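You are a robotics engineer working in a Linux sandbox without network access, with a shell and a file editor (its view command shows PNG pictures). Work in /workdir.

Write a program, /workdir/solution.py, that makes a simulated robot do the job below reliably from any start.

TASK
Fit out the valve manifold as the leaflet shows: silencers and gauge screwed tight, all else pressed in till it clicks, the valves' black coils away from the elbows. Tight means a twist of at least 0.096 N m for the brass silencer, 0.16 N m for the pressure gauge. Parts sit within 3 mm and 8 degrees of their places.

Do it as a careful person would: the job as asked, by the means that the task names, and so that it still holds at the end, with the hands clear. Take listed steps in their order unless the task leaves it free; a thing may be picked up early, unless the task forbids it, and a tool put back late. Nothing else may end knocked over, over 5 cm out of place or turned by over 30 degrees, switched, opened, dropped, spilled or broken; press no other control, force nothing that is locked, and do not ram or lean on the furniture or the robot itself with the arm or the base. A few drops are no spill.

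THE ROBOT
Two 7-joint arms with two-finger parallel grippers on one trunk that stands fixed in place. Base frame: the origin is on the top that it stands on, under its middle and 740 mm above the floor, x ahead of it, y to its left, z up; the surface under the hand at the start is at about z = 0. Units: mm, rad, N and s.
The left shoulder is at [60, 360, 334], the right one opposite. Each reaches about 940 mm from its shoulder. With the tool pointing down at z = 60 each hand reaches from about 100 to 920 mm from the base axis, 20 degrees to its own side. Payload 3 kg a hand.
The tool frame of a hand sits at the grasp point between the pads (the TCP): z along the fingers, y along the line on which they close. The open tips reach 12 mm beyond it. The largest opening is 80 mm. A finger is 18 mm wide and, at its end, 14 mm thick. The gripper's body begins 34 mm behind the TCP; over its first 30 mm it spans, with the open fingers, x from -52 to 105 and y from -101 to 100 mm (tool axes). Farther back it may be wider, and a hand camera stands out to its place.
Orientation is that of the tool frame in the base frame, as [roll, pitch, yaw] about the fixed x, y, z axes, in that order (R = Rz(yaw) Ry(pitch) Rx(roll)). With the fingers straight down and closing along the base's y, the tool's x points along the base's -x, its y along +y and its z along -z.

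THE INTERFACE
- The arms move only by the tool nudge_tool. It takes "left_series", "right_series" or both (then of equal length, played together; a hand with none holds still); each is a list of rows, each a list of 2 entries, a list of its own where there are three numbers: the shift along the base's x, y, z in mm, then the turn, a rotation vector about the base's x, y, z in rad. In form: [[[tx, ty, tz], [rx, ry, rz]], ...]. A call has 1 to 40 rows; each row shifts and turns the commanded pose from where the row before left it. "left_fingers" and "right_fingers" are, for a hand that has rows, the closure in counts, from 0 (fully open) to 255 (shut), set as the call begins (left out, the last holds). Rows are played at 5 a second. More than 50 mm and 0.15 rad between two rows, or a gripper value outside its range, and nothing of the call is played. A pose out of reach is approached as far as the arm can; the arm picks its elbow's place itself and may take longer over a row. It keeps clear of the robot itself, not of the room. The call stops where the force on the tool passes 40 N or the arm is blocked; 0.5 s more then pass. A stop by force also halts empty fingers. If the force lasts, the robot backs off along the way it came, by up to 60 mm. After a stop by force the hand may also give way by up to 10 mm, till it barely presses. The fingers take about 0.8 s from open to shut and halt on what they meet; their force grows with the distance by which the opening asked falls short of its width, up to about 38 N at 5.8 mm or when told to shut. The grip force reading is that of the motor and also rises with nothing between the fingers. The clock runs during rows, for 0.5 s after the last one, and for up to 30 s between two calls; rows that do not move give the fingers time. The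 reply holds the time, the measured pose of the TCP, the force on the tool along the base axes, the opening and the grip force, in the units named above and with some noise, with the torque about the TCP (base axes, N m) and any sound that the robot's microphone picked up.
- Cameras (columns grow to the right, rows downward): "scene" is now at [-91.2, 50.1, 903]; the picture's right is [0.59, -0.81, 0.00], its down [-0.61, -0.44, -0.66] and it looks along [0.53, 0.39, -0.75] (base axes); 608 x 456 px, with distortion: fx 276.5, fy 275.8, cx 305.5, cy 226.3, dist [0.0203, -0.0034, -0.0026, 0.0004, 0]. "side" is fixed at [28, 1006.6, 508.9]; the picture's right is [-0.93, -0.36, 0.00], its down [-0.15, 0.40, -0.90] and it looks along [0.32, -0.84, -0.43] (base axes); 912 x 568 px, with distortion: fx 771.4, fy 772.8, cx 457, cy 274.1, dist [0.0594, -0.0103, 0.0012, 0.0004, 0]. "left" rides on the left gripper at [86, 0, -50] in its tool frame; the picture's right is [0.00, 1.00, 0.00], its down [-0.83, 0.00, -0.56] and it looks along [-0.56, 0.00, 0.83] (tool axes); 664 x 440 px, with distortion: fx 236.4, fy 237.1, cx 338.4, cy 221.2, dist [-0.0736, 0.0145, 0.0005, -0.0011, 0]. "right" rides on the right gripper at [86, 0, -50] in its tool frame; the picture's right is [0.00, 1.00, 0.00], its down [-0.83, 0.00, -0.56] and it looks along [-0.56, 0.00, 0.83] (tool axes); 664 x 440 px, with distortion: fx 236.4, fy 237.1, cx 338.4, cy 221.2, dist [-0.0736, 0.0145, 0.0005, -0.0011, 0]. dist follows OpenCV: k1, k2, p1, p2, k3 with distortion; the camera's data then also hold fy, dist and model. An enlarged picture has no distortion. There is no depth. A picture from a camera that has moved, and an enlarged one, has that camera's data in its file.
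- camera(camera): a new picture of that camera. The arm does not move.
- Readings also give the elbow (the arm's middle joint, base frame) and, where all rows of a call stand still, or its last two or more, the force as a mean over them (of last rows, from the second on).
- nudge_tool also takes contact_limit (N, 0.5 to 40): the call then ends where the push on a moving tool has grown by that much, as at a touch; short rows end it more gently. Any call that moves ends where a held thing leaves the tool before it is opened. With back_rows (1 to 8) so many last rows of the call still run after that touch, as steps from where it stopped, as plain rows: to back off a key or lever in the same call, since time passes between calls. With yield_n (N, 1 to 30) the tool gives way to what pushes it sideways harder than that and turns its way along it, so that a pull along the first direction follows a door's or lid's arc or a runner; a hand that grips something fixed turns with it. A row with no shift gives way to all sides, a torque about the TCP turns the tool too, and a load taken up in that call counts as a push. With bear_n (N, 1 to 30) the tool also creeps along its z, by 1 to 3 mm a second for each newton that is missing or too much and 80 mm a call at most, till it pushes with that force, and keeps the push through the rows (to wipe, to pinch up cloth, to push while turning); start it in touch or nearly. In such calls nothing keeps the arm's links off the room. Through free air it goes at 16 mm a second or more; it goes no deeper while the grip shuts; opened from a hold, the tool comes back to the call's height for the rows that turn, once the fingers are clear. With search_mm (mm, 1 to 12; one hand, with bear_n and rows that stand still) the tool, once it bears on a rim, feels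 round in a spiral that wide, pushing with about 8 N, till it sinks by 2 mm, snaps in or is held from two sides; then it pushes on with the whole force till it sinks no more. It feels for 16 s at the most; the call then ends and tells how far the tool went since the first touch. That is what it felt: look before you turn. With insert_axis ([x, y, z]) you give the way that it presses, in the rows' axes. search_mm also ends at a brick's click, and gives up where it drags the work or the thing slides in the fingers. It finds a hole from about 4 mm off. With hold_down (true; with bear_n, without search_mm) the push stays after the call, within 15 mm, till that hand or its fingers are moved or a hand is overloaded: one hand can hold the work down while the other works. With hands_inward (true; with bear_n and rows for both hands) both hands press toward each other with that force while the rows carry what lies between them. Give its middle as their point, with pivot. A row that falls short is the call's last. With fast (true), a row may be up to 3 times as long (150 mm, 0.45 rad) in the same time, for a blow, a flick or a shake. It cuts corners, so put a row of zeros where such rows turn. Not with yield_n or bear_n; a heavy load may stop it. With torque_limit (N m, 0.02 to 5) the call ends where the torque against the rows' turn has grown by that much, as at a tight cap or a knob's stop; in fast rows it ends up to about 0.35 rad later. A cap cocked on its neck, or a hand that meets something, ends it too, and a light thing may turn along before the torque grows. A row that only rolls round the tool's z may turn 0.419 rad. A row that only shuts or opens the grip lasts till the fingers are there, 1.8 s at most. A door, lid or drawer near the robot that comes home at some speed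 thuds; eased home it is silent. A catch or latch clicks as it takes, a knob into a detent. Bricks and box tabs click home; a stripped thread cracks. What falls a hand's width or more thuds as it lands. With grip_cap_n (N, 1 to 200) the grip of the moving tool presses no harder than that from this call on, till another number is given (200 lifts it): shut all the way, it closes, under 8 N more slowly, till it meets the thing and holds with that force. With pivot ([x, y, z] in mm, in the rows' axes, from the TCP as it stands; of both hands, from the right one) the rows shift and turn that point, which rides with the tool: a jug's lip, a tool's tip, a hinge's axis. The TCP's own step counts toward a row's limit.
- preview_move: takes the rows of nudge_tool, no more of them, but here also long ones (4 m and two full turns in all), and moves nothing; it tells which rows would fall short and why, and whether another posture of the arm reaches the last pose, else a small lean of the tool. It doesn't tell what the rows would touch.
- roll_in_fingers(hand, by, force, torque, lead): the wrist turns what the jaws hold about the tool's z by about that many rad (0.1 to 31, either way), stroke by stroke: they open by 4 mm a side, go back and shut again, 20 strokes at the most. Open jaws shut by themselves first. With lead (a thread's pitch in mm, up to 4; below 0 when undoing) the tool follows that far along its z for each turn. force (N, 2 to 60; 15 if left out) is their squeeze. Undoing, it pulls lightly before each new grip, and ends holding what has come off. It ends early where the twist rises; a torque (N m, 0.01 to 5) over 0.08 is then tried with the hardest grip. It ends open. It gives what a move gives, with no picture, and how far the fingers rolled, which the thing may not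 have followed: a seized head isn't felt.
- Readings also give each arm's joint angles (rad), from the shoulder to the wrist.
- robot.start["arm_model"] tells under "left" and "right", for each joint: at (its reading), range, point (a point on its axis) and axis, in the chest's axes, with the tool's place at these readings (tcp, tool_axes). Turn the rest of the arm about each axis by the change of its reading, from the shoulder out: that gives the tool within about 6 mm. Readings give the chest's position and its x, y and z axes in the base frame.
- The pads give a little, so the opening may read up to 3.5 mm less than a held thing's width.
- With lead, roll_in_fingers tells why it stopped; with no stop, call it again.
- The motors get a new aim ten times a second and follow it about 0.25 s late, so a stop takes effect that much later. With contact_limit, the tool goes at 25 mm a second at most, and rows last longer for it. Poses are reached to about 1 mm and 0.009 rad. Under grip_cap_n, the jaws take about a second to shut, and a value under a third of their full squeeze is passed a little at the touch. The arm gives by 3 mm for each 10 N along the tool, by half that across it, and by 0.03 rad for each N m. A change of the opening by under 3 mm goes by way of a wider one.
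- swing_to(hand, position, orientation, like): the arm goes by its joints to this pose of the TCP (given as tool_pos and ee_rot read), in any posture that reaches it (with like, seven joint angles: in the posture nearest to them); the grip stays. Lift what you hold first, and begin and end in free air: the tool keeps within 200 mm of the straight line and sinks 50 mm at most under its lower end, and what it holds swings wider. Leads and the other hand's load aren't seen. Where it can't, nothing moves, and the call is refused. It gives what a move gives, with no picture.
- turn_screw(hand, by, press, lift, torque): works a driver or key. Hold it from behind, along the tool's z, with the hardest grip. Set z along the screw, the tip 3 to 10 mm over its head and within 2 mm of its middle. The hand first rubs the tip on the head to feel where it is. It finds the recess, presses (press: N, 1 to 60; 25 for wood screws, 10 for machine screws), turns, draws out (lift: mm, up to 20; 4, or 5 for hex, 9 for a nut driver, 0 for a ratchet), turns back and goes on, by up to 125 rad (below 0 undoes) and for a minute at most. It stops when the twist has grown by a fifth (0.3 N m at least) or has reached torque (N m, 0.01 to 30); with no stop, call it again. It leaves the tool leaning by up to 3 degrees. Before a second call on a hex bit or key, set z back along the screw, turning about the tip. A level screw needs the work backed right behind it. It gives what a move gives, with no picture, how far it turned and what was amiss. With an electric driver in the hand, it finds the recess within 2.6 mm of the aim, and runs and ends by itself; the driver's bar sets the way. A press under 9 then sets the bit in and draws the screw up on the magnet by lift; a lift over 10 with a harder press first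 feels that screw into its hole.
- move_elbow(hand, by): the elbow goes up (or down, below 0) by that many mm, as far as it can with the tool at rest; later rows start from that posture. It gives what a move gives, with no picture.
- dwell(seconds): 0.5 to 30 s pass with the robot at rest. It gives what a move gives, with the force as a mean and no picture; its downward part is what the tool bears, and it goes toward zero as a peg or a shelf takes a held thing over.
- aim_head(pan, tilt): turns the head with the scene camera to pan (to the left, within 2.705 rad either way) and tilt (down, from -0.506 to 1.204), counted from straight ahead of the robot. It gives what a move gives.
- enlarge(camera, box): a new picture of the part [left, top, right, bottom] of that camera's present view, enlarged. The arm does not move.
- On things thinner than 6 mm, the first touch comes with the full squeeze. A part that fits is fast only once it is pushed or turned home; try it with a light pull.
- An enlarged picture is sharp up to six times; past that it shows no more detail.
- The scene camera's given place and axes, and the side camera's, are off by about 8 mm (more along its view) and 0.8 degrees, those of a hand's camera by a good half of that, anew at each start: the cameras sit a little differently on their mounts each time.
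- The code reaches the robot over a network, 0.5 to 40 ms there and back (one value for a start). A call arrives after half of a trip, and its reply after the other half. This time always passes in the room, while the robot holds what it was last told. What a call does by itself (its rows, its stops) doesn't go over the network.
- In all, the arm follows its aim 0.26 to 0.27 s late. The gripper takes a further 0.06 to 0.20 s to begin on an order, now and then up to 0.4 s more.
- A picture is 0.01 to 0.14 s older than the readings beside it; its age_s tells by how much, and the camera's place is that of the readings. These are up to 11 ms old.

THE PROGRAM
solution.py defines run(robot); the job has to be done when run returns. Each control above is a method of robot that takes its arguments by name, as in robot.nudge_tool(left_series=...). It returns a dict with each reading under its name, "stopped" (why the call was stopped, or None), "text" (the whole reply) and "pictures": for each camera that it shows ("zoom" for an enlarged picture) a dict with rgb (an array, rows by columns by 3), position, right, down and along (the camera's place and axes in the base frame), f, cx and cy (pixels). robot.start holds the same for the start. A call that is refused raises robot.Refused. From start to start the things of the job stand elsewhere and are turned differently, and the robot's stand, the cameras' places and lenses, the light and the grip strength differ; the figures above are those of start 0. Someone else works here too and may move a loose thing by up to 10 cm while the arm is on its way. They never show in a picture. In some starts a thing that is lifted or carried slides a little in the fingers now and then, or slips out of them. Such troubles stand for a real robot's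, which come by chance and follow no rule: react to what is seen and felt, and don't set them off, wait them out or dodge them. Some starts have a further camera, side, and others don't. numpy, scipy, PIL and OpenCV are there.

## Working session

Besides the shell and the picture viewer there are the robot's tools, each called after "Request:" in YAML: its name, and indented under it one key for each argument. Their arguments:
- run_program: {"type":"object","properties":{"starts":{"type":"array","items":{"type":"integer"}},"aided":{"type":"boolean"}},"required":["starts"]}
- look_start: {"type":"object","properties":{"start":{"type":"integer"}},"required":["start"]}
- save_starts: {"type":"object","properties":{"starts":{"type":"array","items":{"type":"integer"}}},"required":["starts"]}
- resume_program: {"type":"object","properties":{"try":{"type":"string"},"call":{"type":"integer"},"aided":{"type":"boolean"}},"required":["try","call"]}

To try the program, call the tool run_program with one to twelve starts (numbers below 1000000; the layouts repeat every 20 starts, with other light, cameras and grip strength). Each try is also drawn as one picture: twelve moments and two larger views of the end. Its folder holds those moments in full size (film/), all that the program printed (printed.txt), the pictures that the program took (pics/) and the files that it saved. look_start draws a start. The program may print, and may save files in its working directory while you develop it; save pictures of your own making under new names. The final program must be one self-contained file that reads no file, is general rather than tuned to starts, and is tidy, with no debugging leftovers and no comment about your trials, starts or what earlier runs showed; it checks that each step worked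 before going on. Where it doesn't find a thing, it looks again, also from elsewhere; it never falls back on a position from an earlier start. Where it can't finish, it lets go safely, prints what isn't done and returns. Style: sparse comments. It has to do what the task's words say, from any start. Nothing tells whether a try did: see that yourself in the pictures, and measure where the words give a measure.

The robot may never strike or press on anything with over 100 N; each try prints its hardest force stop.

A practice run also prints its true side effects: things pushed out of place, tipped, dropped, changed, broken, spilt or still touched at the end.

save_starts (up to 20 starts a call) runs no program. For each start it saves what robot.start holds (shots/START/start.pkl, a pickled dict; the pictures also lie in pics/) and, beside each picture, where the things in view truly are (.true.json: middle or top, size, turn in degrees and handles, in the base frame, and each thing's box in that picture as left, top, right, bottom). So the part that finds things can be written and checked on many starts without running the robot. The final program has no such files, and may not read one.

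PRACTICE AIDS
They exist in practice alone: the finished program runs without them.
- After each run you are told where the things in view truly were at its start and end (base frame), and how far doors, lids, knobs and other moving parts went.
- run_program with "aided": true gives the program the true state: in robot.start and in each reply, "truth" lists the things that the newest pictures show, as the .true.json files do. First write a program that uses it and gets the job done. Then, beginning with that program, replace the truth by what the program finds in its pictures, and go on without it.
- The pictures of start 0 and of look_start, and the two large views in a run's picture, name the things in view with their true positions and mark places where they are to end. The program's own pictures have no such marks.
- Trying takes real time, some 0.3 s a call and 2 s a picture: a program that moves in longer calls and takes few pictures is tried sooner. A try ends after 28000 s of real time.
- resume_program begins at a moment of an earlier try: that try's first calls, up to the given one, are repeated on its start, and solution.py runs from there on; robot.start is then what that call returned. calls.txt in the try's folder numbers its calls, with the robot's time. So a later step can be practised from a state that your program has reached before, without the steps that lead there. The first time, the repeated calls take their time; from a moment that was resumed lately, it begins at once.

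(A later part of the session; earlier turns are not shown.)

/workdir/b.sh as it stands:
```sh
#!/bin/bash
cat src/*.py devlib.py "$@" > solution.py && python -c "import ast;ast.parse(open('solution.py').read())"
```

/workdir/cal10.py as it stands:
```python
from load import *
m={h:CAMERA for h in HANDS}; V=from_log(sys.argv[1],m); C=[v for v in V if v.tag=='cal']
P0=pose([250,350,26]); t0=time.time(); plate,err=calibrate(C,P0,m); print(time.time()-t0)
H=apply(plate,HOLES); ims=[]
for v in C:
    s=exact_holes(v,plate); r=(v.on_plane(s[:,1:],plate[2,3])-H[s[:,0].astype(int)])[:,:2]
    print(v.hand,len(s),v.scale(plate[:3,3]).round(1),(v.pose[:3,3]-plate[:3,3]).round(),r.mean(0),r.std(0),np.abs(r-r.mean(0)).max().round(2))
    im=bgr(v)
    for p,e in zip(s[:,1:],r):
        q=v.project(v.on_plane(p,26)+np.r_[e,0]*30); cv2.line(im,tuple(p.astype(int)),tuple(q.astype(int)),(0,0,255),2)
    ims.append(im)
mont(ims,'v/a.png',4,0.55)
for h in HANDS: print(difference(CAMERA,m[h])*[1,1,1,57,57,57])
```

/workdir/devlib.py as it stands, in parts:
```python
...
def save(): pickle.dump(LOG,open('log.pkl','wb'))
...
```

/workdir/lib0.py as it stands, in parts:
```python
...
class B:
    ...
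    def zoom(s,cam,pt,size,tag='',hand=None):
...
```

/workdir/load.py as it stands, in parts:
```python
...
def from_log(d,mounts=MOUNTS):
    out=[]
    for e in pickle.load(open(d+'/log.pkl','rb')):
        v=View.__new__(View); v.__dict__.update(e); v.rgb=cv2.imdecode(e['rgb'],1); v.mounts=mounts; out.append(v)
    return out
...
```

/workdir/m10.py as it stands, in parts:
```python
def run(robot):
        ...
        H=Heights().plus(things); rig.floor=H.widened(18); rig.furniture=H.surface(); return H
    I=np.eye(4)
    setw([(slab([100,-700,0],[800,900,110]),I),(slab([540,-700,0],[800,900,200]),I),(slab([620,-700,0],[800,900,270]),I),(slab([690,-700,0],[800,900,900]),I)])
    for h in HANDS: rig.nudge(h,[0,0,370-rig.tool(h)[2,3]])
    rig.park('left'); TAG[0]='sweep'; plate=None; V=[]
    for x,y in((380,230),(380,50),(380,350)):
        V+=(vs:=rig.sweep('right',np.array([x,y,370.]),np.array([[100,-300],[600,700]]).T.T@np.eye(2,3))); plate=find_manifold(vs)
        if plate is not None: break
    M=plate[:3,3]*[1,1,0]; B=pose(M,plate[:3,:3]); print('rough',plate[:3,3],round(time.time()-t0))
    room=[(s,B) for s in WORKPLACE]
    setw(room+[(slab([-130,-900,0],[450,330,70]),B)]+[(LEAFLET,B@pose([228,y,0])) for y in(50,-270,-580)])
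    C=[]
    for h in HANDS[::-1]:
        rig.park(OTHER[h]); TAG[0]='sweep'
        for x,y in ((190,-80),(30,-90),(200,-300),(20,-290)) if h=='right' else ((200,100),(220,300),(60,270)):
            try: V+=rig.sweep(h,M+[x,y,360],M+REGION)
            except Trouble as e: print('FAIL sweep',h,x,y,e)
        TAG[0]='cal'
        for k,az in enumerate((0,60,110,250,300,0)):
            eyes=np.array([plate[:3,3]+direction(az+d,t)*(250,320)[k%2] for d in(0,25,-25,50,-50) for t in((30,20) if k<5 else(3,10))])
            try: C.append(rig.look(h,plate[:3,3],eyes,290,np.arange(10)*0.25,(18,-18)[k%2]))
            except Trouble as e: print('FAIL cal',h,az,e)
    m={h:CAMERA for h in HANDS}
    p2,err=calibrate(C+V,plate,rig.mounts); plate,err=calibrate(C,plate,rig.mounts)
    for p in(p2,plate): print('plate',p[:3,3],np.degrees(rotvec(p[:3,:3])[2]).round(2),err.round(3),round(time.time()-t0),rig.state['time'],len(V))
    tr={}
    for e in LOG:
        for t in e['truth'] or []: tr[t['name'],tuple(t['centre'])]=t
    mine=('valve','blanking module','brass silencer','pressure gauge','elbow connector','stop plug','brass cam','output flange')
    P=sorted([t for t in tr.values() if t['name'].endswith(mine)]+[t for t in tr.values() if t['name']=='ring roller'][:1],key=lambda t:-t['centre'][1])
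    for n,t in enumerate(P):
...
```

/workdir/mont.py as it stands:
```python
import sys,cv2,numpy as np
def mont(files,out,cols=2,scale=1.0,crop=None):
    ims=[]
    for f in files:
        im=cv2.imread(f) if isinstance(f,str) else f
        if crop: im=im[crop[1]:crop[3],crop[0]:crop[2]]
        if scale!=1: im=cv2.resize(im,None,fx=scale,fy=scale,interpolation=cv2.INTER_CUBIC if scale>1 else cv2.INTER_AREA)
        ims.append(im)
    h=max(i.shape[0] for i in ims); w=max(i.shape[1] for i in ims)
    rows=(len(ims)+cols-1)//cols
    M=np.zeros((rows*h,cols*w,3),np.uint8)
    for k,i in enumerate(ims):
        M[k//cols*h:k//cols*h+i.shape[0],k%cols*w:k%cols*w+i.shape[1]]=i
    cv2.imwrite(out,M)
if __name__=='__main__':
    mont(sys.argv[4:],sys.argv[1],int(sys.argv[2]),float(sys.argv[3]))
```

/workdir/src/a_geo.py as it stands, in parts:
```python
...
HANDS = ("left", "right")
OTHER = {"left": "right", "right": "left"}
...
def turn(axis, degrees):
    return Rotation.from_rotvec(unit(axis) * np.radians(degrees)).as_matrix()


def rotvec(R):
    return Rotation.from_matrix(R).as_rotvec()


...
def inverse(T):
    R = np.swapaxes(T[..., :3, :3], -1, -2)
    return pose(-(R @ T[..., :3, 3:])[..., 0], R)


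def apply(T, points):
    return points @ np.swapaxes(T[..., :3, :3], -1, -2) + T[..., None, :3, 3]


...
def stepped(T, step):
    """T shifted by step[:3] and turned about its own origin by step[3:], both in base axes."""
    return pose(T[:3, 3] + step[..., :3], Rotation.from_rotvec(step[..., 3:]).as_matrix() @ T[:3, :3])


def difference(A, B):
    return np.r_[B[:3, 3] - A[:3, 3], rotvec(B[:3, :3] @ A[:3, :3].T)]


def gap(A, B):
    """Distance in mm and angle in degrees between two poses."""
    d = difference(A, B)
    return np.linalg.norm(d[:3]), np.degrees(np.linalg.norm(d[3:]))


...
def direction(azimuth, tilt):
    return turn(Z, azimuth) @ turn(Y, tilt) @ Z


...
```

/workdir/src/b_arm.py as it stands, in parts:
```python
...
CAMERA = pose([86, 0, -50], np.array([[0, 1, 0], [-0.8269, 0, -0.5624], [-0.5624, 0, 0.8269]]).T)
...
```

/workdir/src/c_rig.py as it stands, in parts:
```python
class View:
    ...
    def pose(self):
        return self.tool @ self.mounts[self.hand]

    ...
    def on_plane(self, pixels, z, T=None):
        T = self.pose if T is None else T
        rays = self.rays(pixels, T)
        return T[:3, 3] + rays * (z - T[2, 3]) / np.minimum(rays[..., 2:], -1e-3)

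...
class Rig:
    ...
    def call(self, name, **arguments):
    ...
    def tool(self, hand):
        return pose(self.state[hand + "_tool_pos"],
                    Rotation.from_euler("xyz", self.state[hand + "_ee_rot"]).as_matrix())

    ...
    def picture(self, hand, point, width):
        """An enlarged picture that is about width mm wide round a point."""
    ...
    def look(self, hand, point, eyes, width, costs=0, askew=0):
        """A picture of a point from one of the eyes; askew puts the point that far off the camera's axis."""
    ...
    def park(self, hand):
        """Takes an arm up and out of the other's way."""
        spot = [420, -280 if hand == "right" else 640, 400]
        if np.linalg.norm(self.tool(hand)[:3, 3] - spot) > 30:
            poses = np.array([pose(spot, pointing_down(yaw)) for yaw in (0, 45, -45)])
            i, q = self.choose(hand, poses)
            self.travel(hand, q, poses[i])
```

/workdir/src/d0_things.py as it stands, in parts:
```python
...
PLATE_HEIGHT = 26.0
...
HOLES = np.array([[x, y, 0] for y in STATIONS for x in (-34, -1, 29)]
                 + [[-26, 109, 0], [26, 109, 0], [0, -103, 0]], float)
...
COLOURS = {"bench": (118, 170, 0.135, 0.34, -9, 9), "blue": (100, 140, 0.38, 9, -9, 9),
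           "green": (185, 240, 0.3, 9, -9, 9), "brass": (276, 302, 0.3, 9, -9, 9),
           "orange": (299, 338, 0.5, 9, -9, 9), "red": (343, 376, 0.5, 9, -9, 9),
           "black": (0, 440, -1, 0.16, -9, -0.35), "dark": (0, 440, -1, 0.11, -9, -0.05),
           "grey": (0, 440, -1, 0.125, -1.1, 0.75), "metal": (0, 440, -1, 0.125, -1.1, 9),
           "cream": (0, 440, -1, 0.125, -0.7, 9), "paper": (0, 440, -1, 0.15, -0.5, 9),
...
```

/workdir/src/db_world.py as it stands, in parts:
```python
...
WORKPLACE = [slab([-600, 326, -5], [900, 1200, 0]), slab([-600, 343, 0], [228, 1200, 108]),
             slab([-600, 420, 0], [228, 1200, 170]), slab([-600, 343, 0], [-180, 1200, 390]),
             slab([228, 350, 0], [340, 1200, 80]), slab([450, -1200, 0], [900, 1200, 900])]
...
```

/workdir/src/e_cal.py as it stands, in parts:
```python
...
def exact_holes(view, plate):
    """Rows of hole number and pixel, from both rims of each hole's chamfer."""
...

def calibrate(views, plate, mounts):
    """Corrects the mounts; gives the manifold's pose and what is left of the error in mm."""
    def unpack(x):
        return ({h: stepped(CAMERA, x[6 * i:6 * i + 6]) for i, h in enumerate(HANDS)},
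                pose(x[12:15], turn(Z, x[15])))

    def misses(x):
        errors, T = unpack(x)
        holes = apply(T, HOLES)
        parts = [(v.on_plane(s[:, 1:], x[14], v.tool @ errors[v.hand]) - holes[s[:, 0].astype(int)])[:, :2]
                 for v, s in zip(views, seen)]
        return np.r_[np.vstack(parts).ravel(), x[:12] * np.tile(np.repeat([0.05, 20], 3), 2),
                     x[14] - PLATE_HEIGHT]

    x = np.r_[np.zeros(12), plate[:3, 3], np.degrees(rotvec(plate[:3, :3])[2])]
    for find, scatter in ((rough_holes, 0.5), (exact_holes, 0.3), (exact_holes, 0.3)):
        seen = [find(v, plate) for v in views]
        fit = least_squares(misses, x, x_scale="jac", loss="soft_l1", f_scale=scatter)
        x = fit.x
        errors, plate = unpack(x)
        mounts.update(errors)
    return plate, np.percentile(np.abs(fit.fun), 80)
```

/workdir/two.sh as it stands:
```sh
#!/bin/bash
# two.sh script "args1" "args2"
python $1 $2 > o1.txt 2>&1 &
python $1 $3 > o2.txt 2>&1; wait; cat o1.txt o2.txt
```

View /workdir/v/a.png

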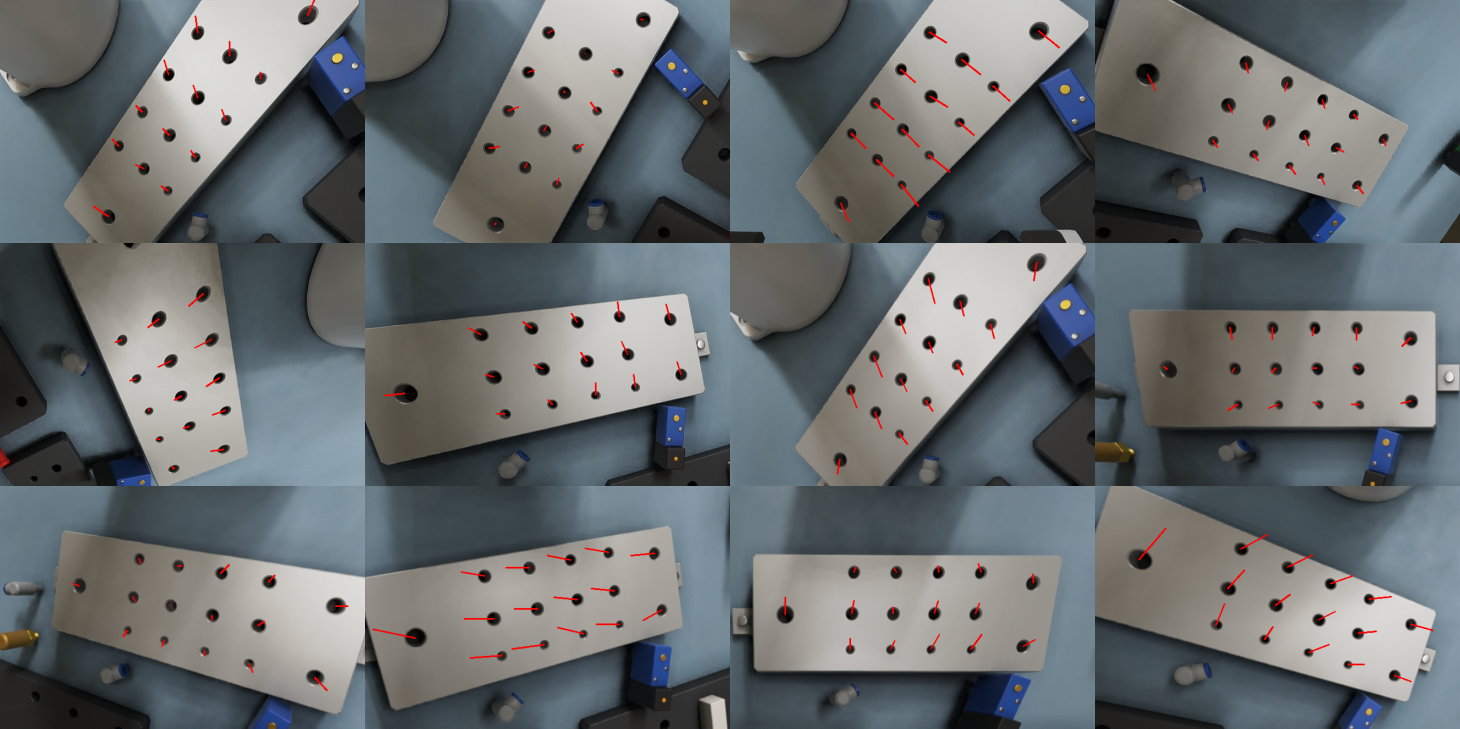

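```bash
cd /workdir && python - <<'E'
s=open('/workdir/src/e_cal.py').read()
a=s.index('def calibrate')
s=s[:a]+'''def calibrate(views, plate, mounts):
    """Corrects the mounts; gives the manifold's pose and what is left of the error in mm."""
    def unpack(x):
        return ({h: stepped(CAMERA, x[6 * i:6 * i + 6]) for i, h in enumerate(HANDS)},
                pose([x[12], x[13], PLATE_HEIGHT], turn(Z, x[14])))

    def misses(x):
        errors, T = unpack(x)
        holes = apply(T, HOLES)
        parts = [(v.on_plane(s[:, 1:], PLATE_HEIGHT, v.tool @ errors[v.hand]) - holes[s[:, 0].astype(int)])[:, :2]
                 for v, s in zip(views, seen) if len(s) > 5]
        # An error that is common to a whole picture comes from one reading and counts less.
        return np.concatenate([(p - 0.87 * p.mean(0)).ravel() for p in parts]
                              + [x[:12] * np.tile(np.repeat([0.03, 12], 3), 2)])

    x = np.r_[np.zeros(12), plate[:2, 3], np.degrees(rotvec(plate[:3, :3])[2])]
    for find, scatter in ((rough_holes, 0.5), (exact_holes, 0.2), (exact_holes, 0.2)):
        seen = [find(v, plate) for v in views]
        fit = least_squares(misses, x, x_scale="jac", loss="soft_l1", f_scale=scatter)
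        x = fit.x
        errors, plate = unpack(x)
        mounts.update(errors)
    return plate, np.percentile(np.abs(fit.fun), 80)
'''
open('/workdir/src/e_cal.py','w').write(s)
E
sed -i "s/^mont.*//" cal10.py; echo "print(plate[:3,3],np.degrees(rotvec(plate[:3,:3])),err); print(calibrate(C+[v for v in V if v.tag=='sweep'],P0,m),[difference(CAMERA,m[h])*[1,1,1,57,57,57] for h in HANDS])" >> cal10.py; python cal10.py runs/016_start12; ./b.sh m10.py
```

```text
3.0785913467407227
right 13 2.2 [ 84.  -2. 231.] [-0.56 -0.1 ] [0.13 0.09] 0.41
right 14 2.2 [ 56.  93. 296.] [0.05 0.17] [0.12 0.11] 0.25
right 14 2.2 [ 42.  72. 230.] [ 0.31 -0.16] [0.07 0.08] 0.26
right 15 2.2 [ -53. -149.  274.] [0.33 0.53] [0.05 0.1 ] 0.21
right 14 2.1 [  64. -107.  213.] [ 0.55 -0.02] [0.15 0.06] 0.25
right 15 2.2 [ 18.   1. 315.] [-0.25  0.16] [0.09 0.1 ] 0.24
left 14 2.1 [ 85.  -2. 234.] [ 0.33 -0.39] [0.08 0.06] 0.15
left 15 2.1 [ 81. 137. 275.] [ 0.16 -0.27] [0.1  0.06] 0.17
left 15 2.2 [-29.  79. 234.] [ 0.11 -0.24] [0.12 0.08] 0.23
left 15 2.2 [ -38. -104.  299.] [-0.45 -0.28] [0.14 0.08] 0.24
left 15 2.1 [  63. -110.  215.] [-0.1   0.03] [0.09 0.06] 0.16
left 15 2.2 [ 16.  -1. 318.] [-0.66  0.68] [0.09 0.13] 0.26
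[-0.35 -0.45  1.51 -0.12  0.03 -0.31]
[-2.15  0.09  3.74 -0.26  0.25  0.08]
[249.96 350.29  26.  ] [0.   0.   0.04] 0.1274912375473956
(array([[  1.  ,  -0.  ,   0.  , 249.92],
       [  0.  ,   1.  ,   0.  , 350.29],
       [  0.  ,   0.  ,   1.  ,  26.  ],
       [  0.  ,   0.  ,   0.  ,   1.  ]]), np.float64(0.1328491986437527)) [array([-0.49, -0.44,  1.5 , -0.13,  0.09, -0.32]), array([-1.97, -0.17,  3.69, -0.31,  0.25,  0.03])]
```

```bash
cd /workdir && cat > cal11.py <<'E'
from load import *
m={h:CAMERA for h in HANDS}; V=from_log(sys.argv[1],m)
S=[v for v in V if v.tag=='sweep']
for a,b in zip(S,S[1:]):
    if gap(a.tool,b.tool)[0]<5: print(round(a.time,2),round(b.time,2),difference(a.tool,b.tool)*[1,1,1,57,57,57])
import glob
print([json.load(open(f)).get('age_s') for f in sorted(glob.glob(sys.argv[1]+'/pics/*zoom.json'))[:12]])
J=[json.load(open(f)) for f in sorted(glob.glob(sys.argv[1]+'/pics/*zoom.json'))]
print(len(J),len(V),J[0])
for j,v in list(zip(J,V))[:30]:
    if v.tag=='cal':
        G=pose(j['position'],Rotation.from_matrix(np.array([j['right'],j['down'],j['along']]).T).as_matrix())
        print(v.hand,difference(CAMERA,inverse(v.tool)@G)*[1,1,1,57,57,57],j.get('age_s'))
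E
python cal11.py runs/016_start12 | cut -c1-420
```

```text
8.2 8.2 [0. 0. 0. 0. 0. 0.]
8.2 8.2 [0. 0. 0. 0. 0. 0.]
8.2 8.2 [0. 0. 0. 0. 0. 0.]
14.9 14.9 [0. 0. 0. 0. 0. 0.]
14.9 14.9 [0. 0. 0. 0. 0. 0.]
14.9 14.9 [0. 0. 0. 0. 0. 0.]
19.7 19.7 [0. 0. 0. 0. 0. 0.]
19.7 19.7 [0. 0. 0. 0. 0. 0.]
19.7 19.7 [0. 0. 0. 0. 0. 0.]
22.2 22.2 [0. 0. 0. 0. 0. 0.]
22.2 22.2 [0. 0. 0. 0. 0. 0.]
25.0 25.0 [0. 0. 0. 0. 0. 0.]
25.0 25.0 [0. 0. 0. 0. 0. 0.]
45.2 45.2 [0. 0. 0. 0. 0. 0.]
45.2 45.2 [0. 0. 0. 0. 0. 0.]
45.2 45.2 [0. 0. 0. 0. 0. 0.]
48.4 48.4 [0. 0. 0. 0. 0. 0.]
50.3 50.3 [0. 0. 0. 0. 0. 0.]
[0.069, 0.083, 0.076, 0.07, 0.085, 0.088, 0.072, 0.099, 0.086, 0.09, 0.093, 0.097]
64 64 {'position': [380.6, 229.2, 371.9], 'right': [-0.0035, 1.0, 0.0006], 'down': [0.9974, 0.0034, 0.071], 'along': [0.071, 0.0008, -0.9975], 'f': 566.6, 'cx': 653.6, 'cy': 558.4, 'age_s': 0.069}
right [ 0.25  0.36 -0.27  0.08  0.16 -0.07] 0.082
right [ 0.58  0.11 -0.5   0.06  0.08  0.  ] 0.075
right [ 0.59 -0.1  -0.75  0.    0.19 -0.03] 0.07
right [ 0.08  0.53 -0.64 -0.08  0.1   0.11] 0.073
right [ 0.1   0.22 -0.83 -0.17 -0.01 -0.  ] 0.087
right [ 0.36  0.03 -0.45 -0.13  0.05 -0.03] 0.082
```

```bash
cd /workdir && python - <<'E'
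s=open('m10.py').read()
a=s.index("    C=[]")
s=s[:a]+'''    for h in HANDS[::-1]:
        rig.park(OTHER[h])
        for k,(az,r,y) in enumerate(((0,300,0),(60,170,-40),(110,300,0),(180,170,-60),(250,300,0),(300,170,20),(0,170,50),(30,300,0),(270,170,-30),(90,170,-60))):
            p=plate[:3,3]+y*Y
            eyes=np.array([p+direction(az+d,t)*r for d in(0,25,-25,50,-50) for t in((30,20) if k%3 else(5,15))])
            try:
                TAG[0]='cal'; rig.look(h,p,eyes,r*0.95,np.arange(10)*0.25,(15,0,-15)[k%3]); A=rig.tool(h)
                TAG[0]='cal2'; rig.call('dwell',seconds=0.5); rig.picture(h,p,r*0.95); print(h,k,difference(A,rig.tool(h))*[1,1,1,57,57,57])
            except Trouble as e: print('FAIL cal',h,az,e)
  finally: save()
'''
s=s.replace("[450,330,70]","[450,330,63]")
open('m11.py','w').write(s)
E
./b.sh m11.py
```

```text
(no output)
```

Request:
run_program:
  starts: [27]

```text
start 27: the program ran to its end; ended at 89 s after 91 calls; force stops 0; side effects: none; picture: runs/017_start27/film.png
truly, at the start (base frame, mm): blue valve middle [462.0, 311.0, 35.0], turned -88.0 degrees; orange valve middle [357.0, 380.0, 27.0], turned -97.0 degrees; green valve middle [283.0, 410.0, 27.0], turned 142.0 degrees; blanking module middle [464.0, 259.0, 23.0], turned -88.0 degrees; elbow connector middle [384.0, 322.0, 19.0], turned -159.0 degrees; elbow connector middle [383.0, 33.0, 19.0], turned 148.0 degrees; elbow connector middle [225.0, 47.0, 19.0], turned -124.0 degrees; stop plug middle [378.0, 245.0, 7.0], turned -82.0 degrees; brass silencer middle [378.0, 194.0, 23.0], turned -130.0 degrees; brass silencer middle [368.0, 101.0, 23.0], turned 119.0 degrees; pressure gauge middle [397.0, -23.0, 22.0], turned -127.0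 degrees; leaflet middle [624.0, 200.0, 133.0], turned -90.0 degrees; fitting holder middle [455.0, 75.0, 10.0], turned -90.0 degrees; output flange middle [460.0, -120.0, 7.0], turned -90.0 degrees; valve holder middle [461.0, 337.0, 10.0], turned -88.0 degrees; pin carrier middle [455.0, -215.0, 29.0], turned -75.0 degrees
truly, at the end (base frame, mm): blue valve middle [462.0, 311.0, 35.0], turned -88.0 degrees; orange valve middle [357.0, 380.0, 27.0], turned -97.0 degrees; green valve middle [283.0, 410.0, 27.0], turned 142.0 degrees; blanking module middle [464.0, 259.0, 23.0], turned -88.0 degrees; elbow connector middle [384.0, 322.0, 19.0], turned -159.0 degrees; elbow connector middle [383.0, 33.0, 19.0], turned 148.0 degrees; elbow connector middle [225.0, 47.0, 19.0], turned -124.0 degrees; stop plug middle [378.0, 245.0, 7.0], turned -82.0 degrees; brass silencer middle [378.0, 194.0, 23.0], turned -130.0 degrees; brass silencer middle [368.0, 101.0, 23.0], turned 119.0 degrees; pressure gauge middle [397.0, -23.0, 22.0], turned -127.0 degrees; fitting holder middle [455.0, 75.0, 10.0], turned -90.0 degrees; valve holder middle [461.0, 337.0, 10.0], turned -88.0 degrees; ring roller middle [295.0, -115.0, 10.0], turned -90.0 degrees; leaflet middle [624.0, 200.0, 133.0], turned -90.0 degrees; ball bearing middle [370.0, -135.0, 6.0], turned -90.0 degrees
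truly, parts that move: third main switch turns from 0 (shut) to 90 (open) degrees: 90 at the start, 90 to 90 on the way, 90 at the end
rough [300.3  201.39  26.  ] 16
right 0 [ 0.4   0.2  -0.1   0.02  0.08  0.09]
right 1 [ 0.1   0.3  -0.2  -0.   -0.06  0.17]
right 2 [ 0.1  -0.1  -0.1  -0.06  0.03  0.11]
right 3 [ 0.1   0.   -0.1  -0.1  -0.06 -0.08]
right 4 [ 0.1   0.2  -0.2  -0.07  0.11 -0.11]
right 5 [-0.1   0.   -0.1   0.   -0.   -0.06]
right 6 [ 0.2  -0.2   0.    0.11  0.   -0.11]
right 7 [-0.3  -0.1   0.    0.    0.   -0.11]
right 8 [ 0.1   0.   -0.1  -0.1  -0.06  0.11]
right 9 [ 0.   -0.1   0.1   0.16  0.04  0.17]
left 0 [-0.1  0.  -0.1  0.   0.   0. ]
left 1 [-0.1  -0.2   0.1   0.06 -0.11  0.  ]
left 2 [ 0.1  -0.1  -0.1   0.   -0.   -0.18]
left 3 [-0.1   0.1   0.2  -0.05 -0.03  0.11]
left 4 [ 0.1   0.1  -0.2   0.01  0.12 -0.09]
left 5 [ 0.   -0.3  -0.1   0.03  0.05 -0.28]
  swing dev left [0.05 0.03 0.24 2.66 0.15 0.88 0.17] [ 0.28  0.   -0.28 -0.    0.01  0.01 -0.01]
left 6 [-0.1  -0.1   0.   -0.    0.    0.12]
left 7 [ 0.2  -0.1   0.   -0.1  -0.06 -0.11]
left 8 [ 0.    0.1   0.    0.03 -0.05 -0.11]
left 9 [ 0.1   0.    0.1   0.09 -0.05  0.07]
```

```bash
cd /workdir && cat > cal12.py <<'E'
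from load import *
for tag in('cal','cal2'):
    m={h:CAMERA for h in HANDS}; V=from_log(sys.argv[1],m); C=[v for v in V if v.tag==tag]
    plate,err=calibrate(C,pose([float(sys.argv[2]),float(sys.argv[3]),26]),m); H=apply(plate,HOLES); out=[]
    for v in C:
        s=exact_holes(v,plate); r=(v.on_plane(s[:,1:],plate[2,3])-H[s[:,0].astype(int)])[:,:2]; out.append(r.mean(0))
        if tag=='cal2': print(v.hand,len(s),(v.pose[:3,3]-plate[:3,3]).round(),r.mean(0),r.std(0))
    print(tag,plate[:3,3],err,np.std(out,0),[difference(CAMERA,m[h])*[1,1,1,57,57,57] for h in HANDS])
    for sub in(C[::2],C[1::2]):
        m.update({h:CAMERA for h in HANDS}); p,err=calibrate(sub,plate,m); print('   ',p[:3,3],[difference(CAMERA,m[h])*[1,1,1,57,57,57] for h in HANDS])
E
python cal12.py runs/017_start27 300 200
```

```text
cal [299.91 200.01  26.  ] 0.1019033230244755 [0.18 0.15] [array([-5.32,  0.14,  2.03,  0.12, -0.49, -0.07]), array([ 1.21,  1.07, -5.23,  0.34,  0.23, -0.01])]
    [299.89 200.09  26.  ] [array([-5.17,  0.19,  2.09,  0.12, -0.52, -0.05]), array([ 1.17,  0.84, -5.41,  0.29,  0.25, -0.  ])]
    [299.9  199.91  26.  ] [array([-5.5 ,  0.16,  1.97,  0.15, -0.45, -0.12]), array([ 1.24,  1.26, -5.06,  0.4 ,  0.22, -0.04])]
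right 15 [ 27.   3. 304.] [-0.64 -0.08] [0.15 0.12]
right 10 [ 30.  13. 165.] [ 0.08 -0.19] [0.1  0.08]
right 15 [-51. 144. 265.] [ 0.09 -0.09] [0.09 0.08]
right 7 [-14. -55. 174.] [ 0.03 -0.16] [0.01 0.04]
right 14 [ -52. -140.  265.] [0.02 0.13] [0.06 0.08]
right 13 [ 43. -54. 153.] [-0.11 -0.23] [0.04 0.06]
right 11 [ 45.  50. 170.] [-0.13  0.08] [0.05 0.04]
right 15 [132.  76. 265.] [-0.31 -0.1 ] [0.11 0.12]
right 10 [   0. -115.  153.] [-0.01  0.07] [0.04 0.04]
right 6 [  0. -42. 175.] [0.22 0.12] [0.05 0.1 ]
left 12 [ 26.  -3. 295.] [-0.25  0.  ] [0.07 0.11]
left 7 [ 43.  29. 146.] [-0.02 -0.  ] [0.02 0.04]
left 15 [-30.  98. 278.] [0.29 0.  ] [0.05 0.11]
left 5 [-12. -62. 166.] [ 0.06 -0.04] [0.08 0.05]
left 14 [ -46. -141.  256.] [0.22 0.25] [0.11 0.09]
left 9 [ 31. -23. 159.] [0.12 0.09] [0.05 0.08]
left 11 [ 20.  51. 165.] [ 0.07 -0.05] [0.07 0.06]
left 13 [132.  73. 256.] [0.05 0.21] [0.14 0.12]
left 11 [   4. -109.  145.] [0.14 0.13] [0.04 0.07]
left 6 [  4. -46. 165.] [0.06 0.07] [0.06 0.04]
cal2 [299.94 199.97  26.  ] 0.10292497878436178 [0.2  0.13] [array([-5.43,  0.08,  1.94,  0.12, -0.46, -0.04]), array([ 1.12,  1.25, -5.31,  0.33,  0.26,  0.06])]
    [299.87 200.04  26.  ] [array([-5.31,  0.21,  2.03,  0.11, -0.46,  0.03]), array([ 1.04,  1.15, -5.45,  0.29,  0.29,  0.11])]
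    [299.91 199.92  26.  ] [array([-5.51, -0.12,  1.75,  0.13, -0.42, -0.22]), array([ 1.12,  1.41, -5.13,  0.43,  0.24, -0.03])]
```

```bash
cd /workdir
python - <<'E'
s=open('m10.py').read()
a=s.index("        for k,az in enumerate"); b=s.index("    tr={}")
s=s[:a]+'''        for k,(az,r,y) in enumerate(((0,300,0),(60,170,-20),(110,300,0),(180,170,-10),(250,300,0),(300,170,20))):
            p=plate[:3,3]+y*Y
            eyes=np.array([p+direction(az+d,t)*r for d in(0,25,-25,50,-50) for t in((30,20) if k%3 else(5,15))])
            try: C.append(rig.look(h,p,eyes,r*0.95,np.arange(10)*0.25,(15,0,-15)[k%3]))
            except Trouble as e: print('FAIL cal',h,az,e)
    plate,err=calibrate(C,plate,rig.mounts)
    print('plate',plate[:3,3],np.degrees(rotvec(plate[:3,:3])[2]).round(2),err.round(3),round(time.time()-t0),len(V))
    pickle.dump((rig.mounts,plate),open('cal.pkl','wb'))
'''+s[b:]
s=s.replace("[450,330,70]","[450,330,63]").replace("print('rough',plate[:3,3],round(time.time()-t0))","")
open('m10.py','w').write(s)
E
./b.sh m10.py
```

```text
(no output)
```

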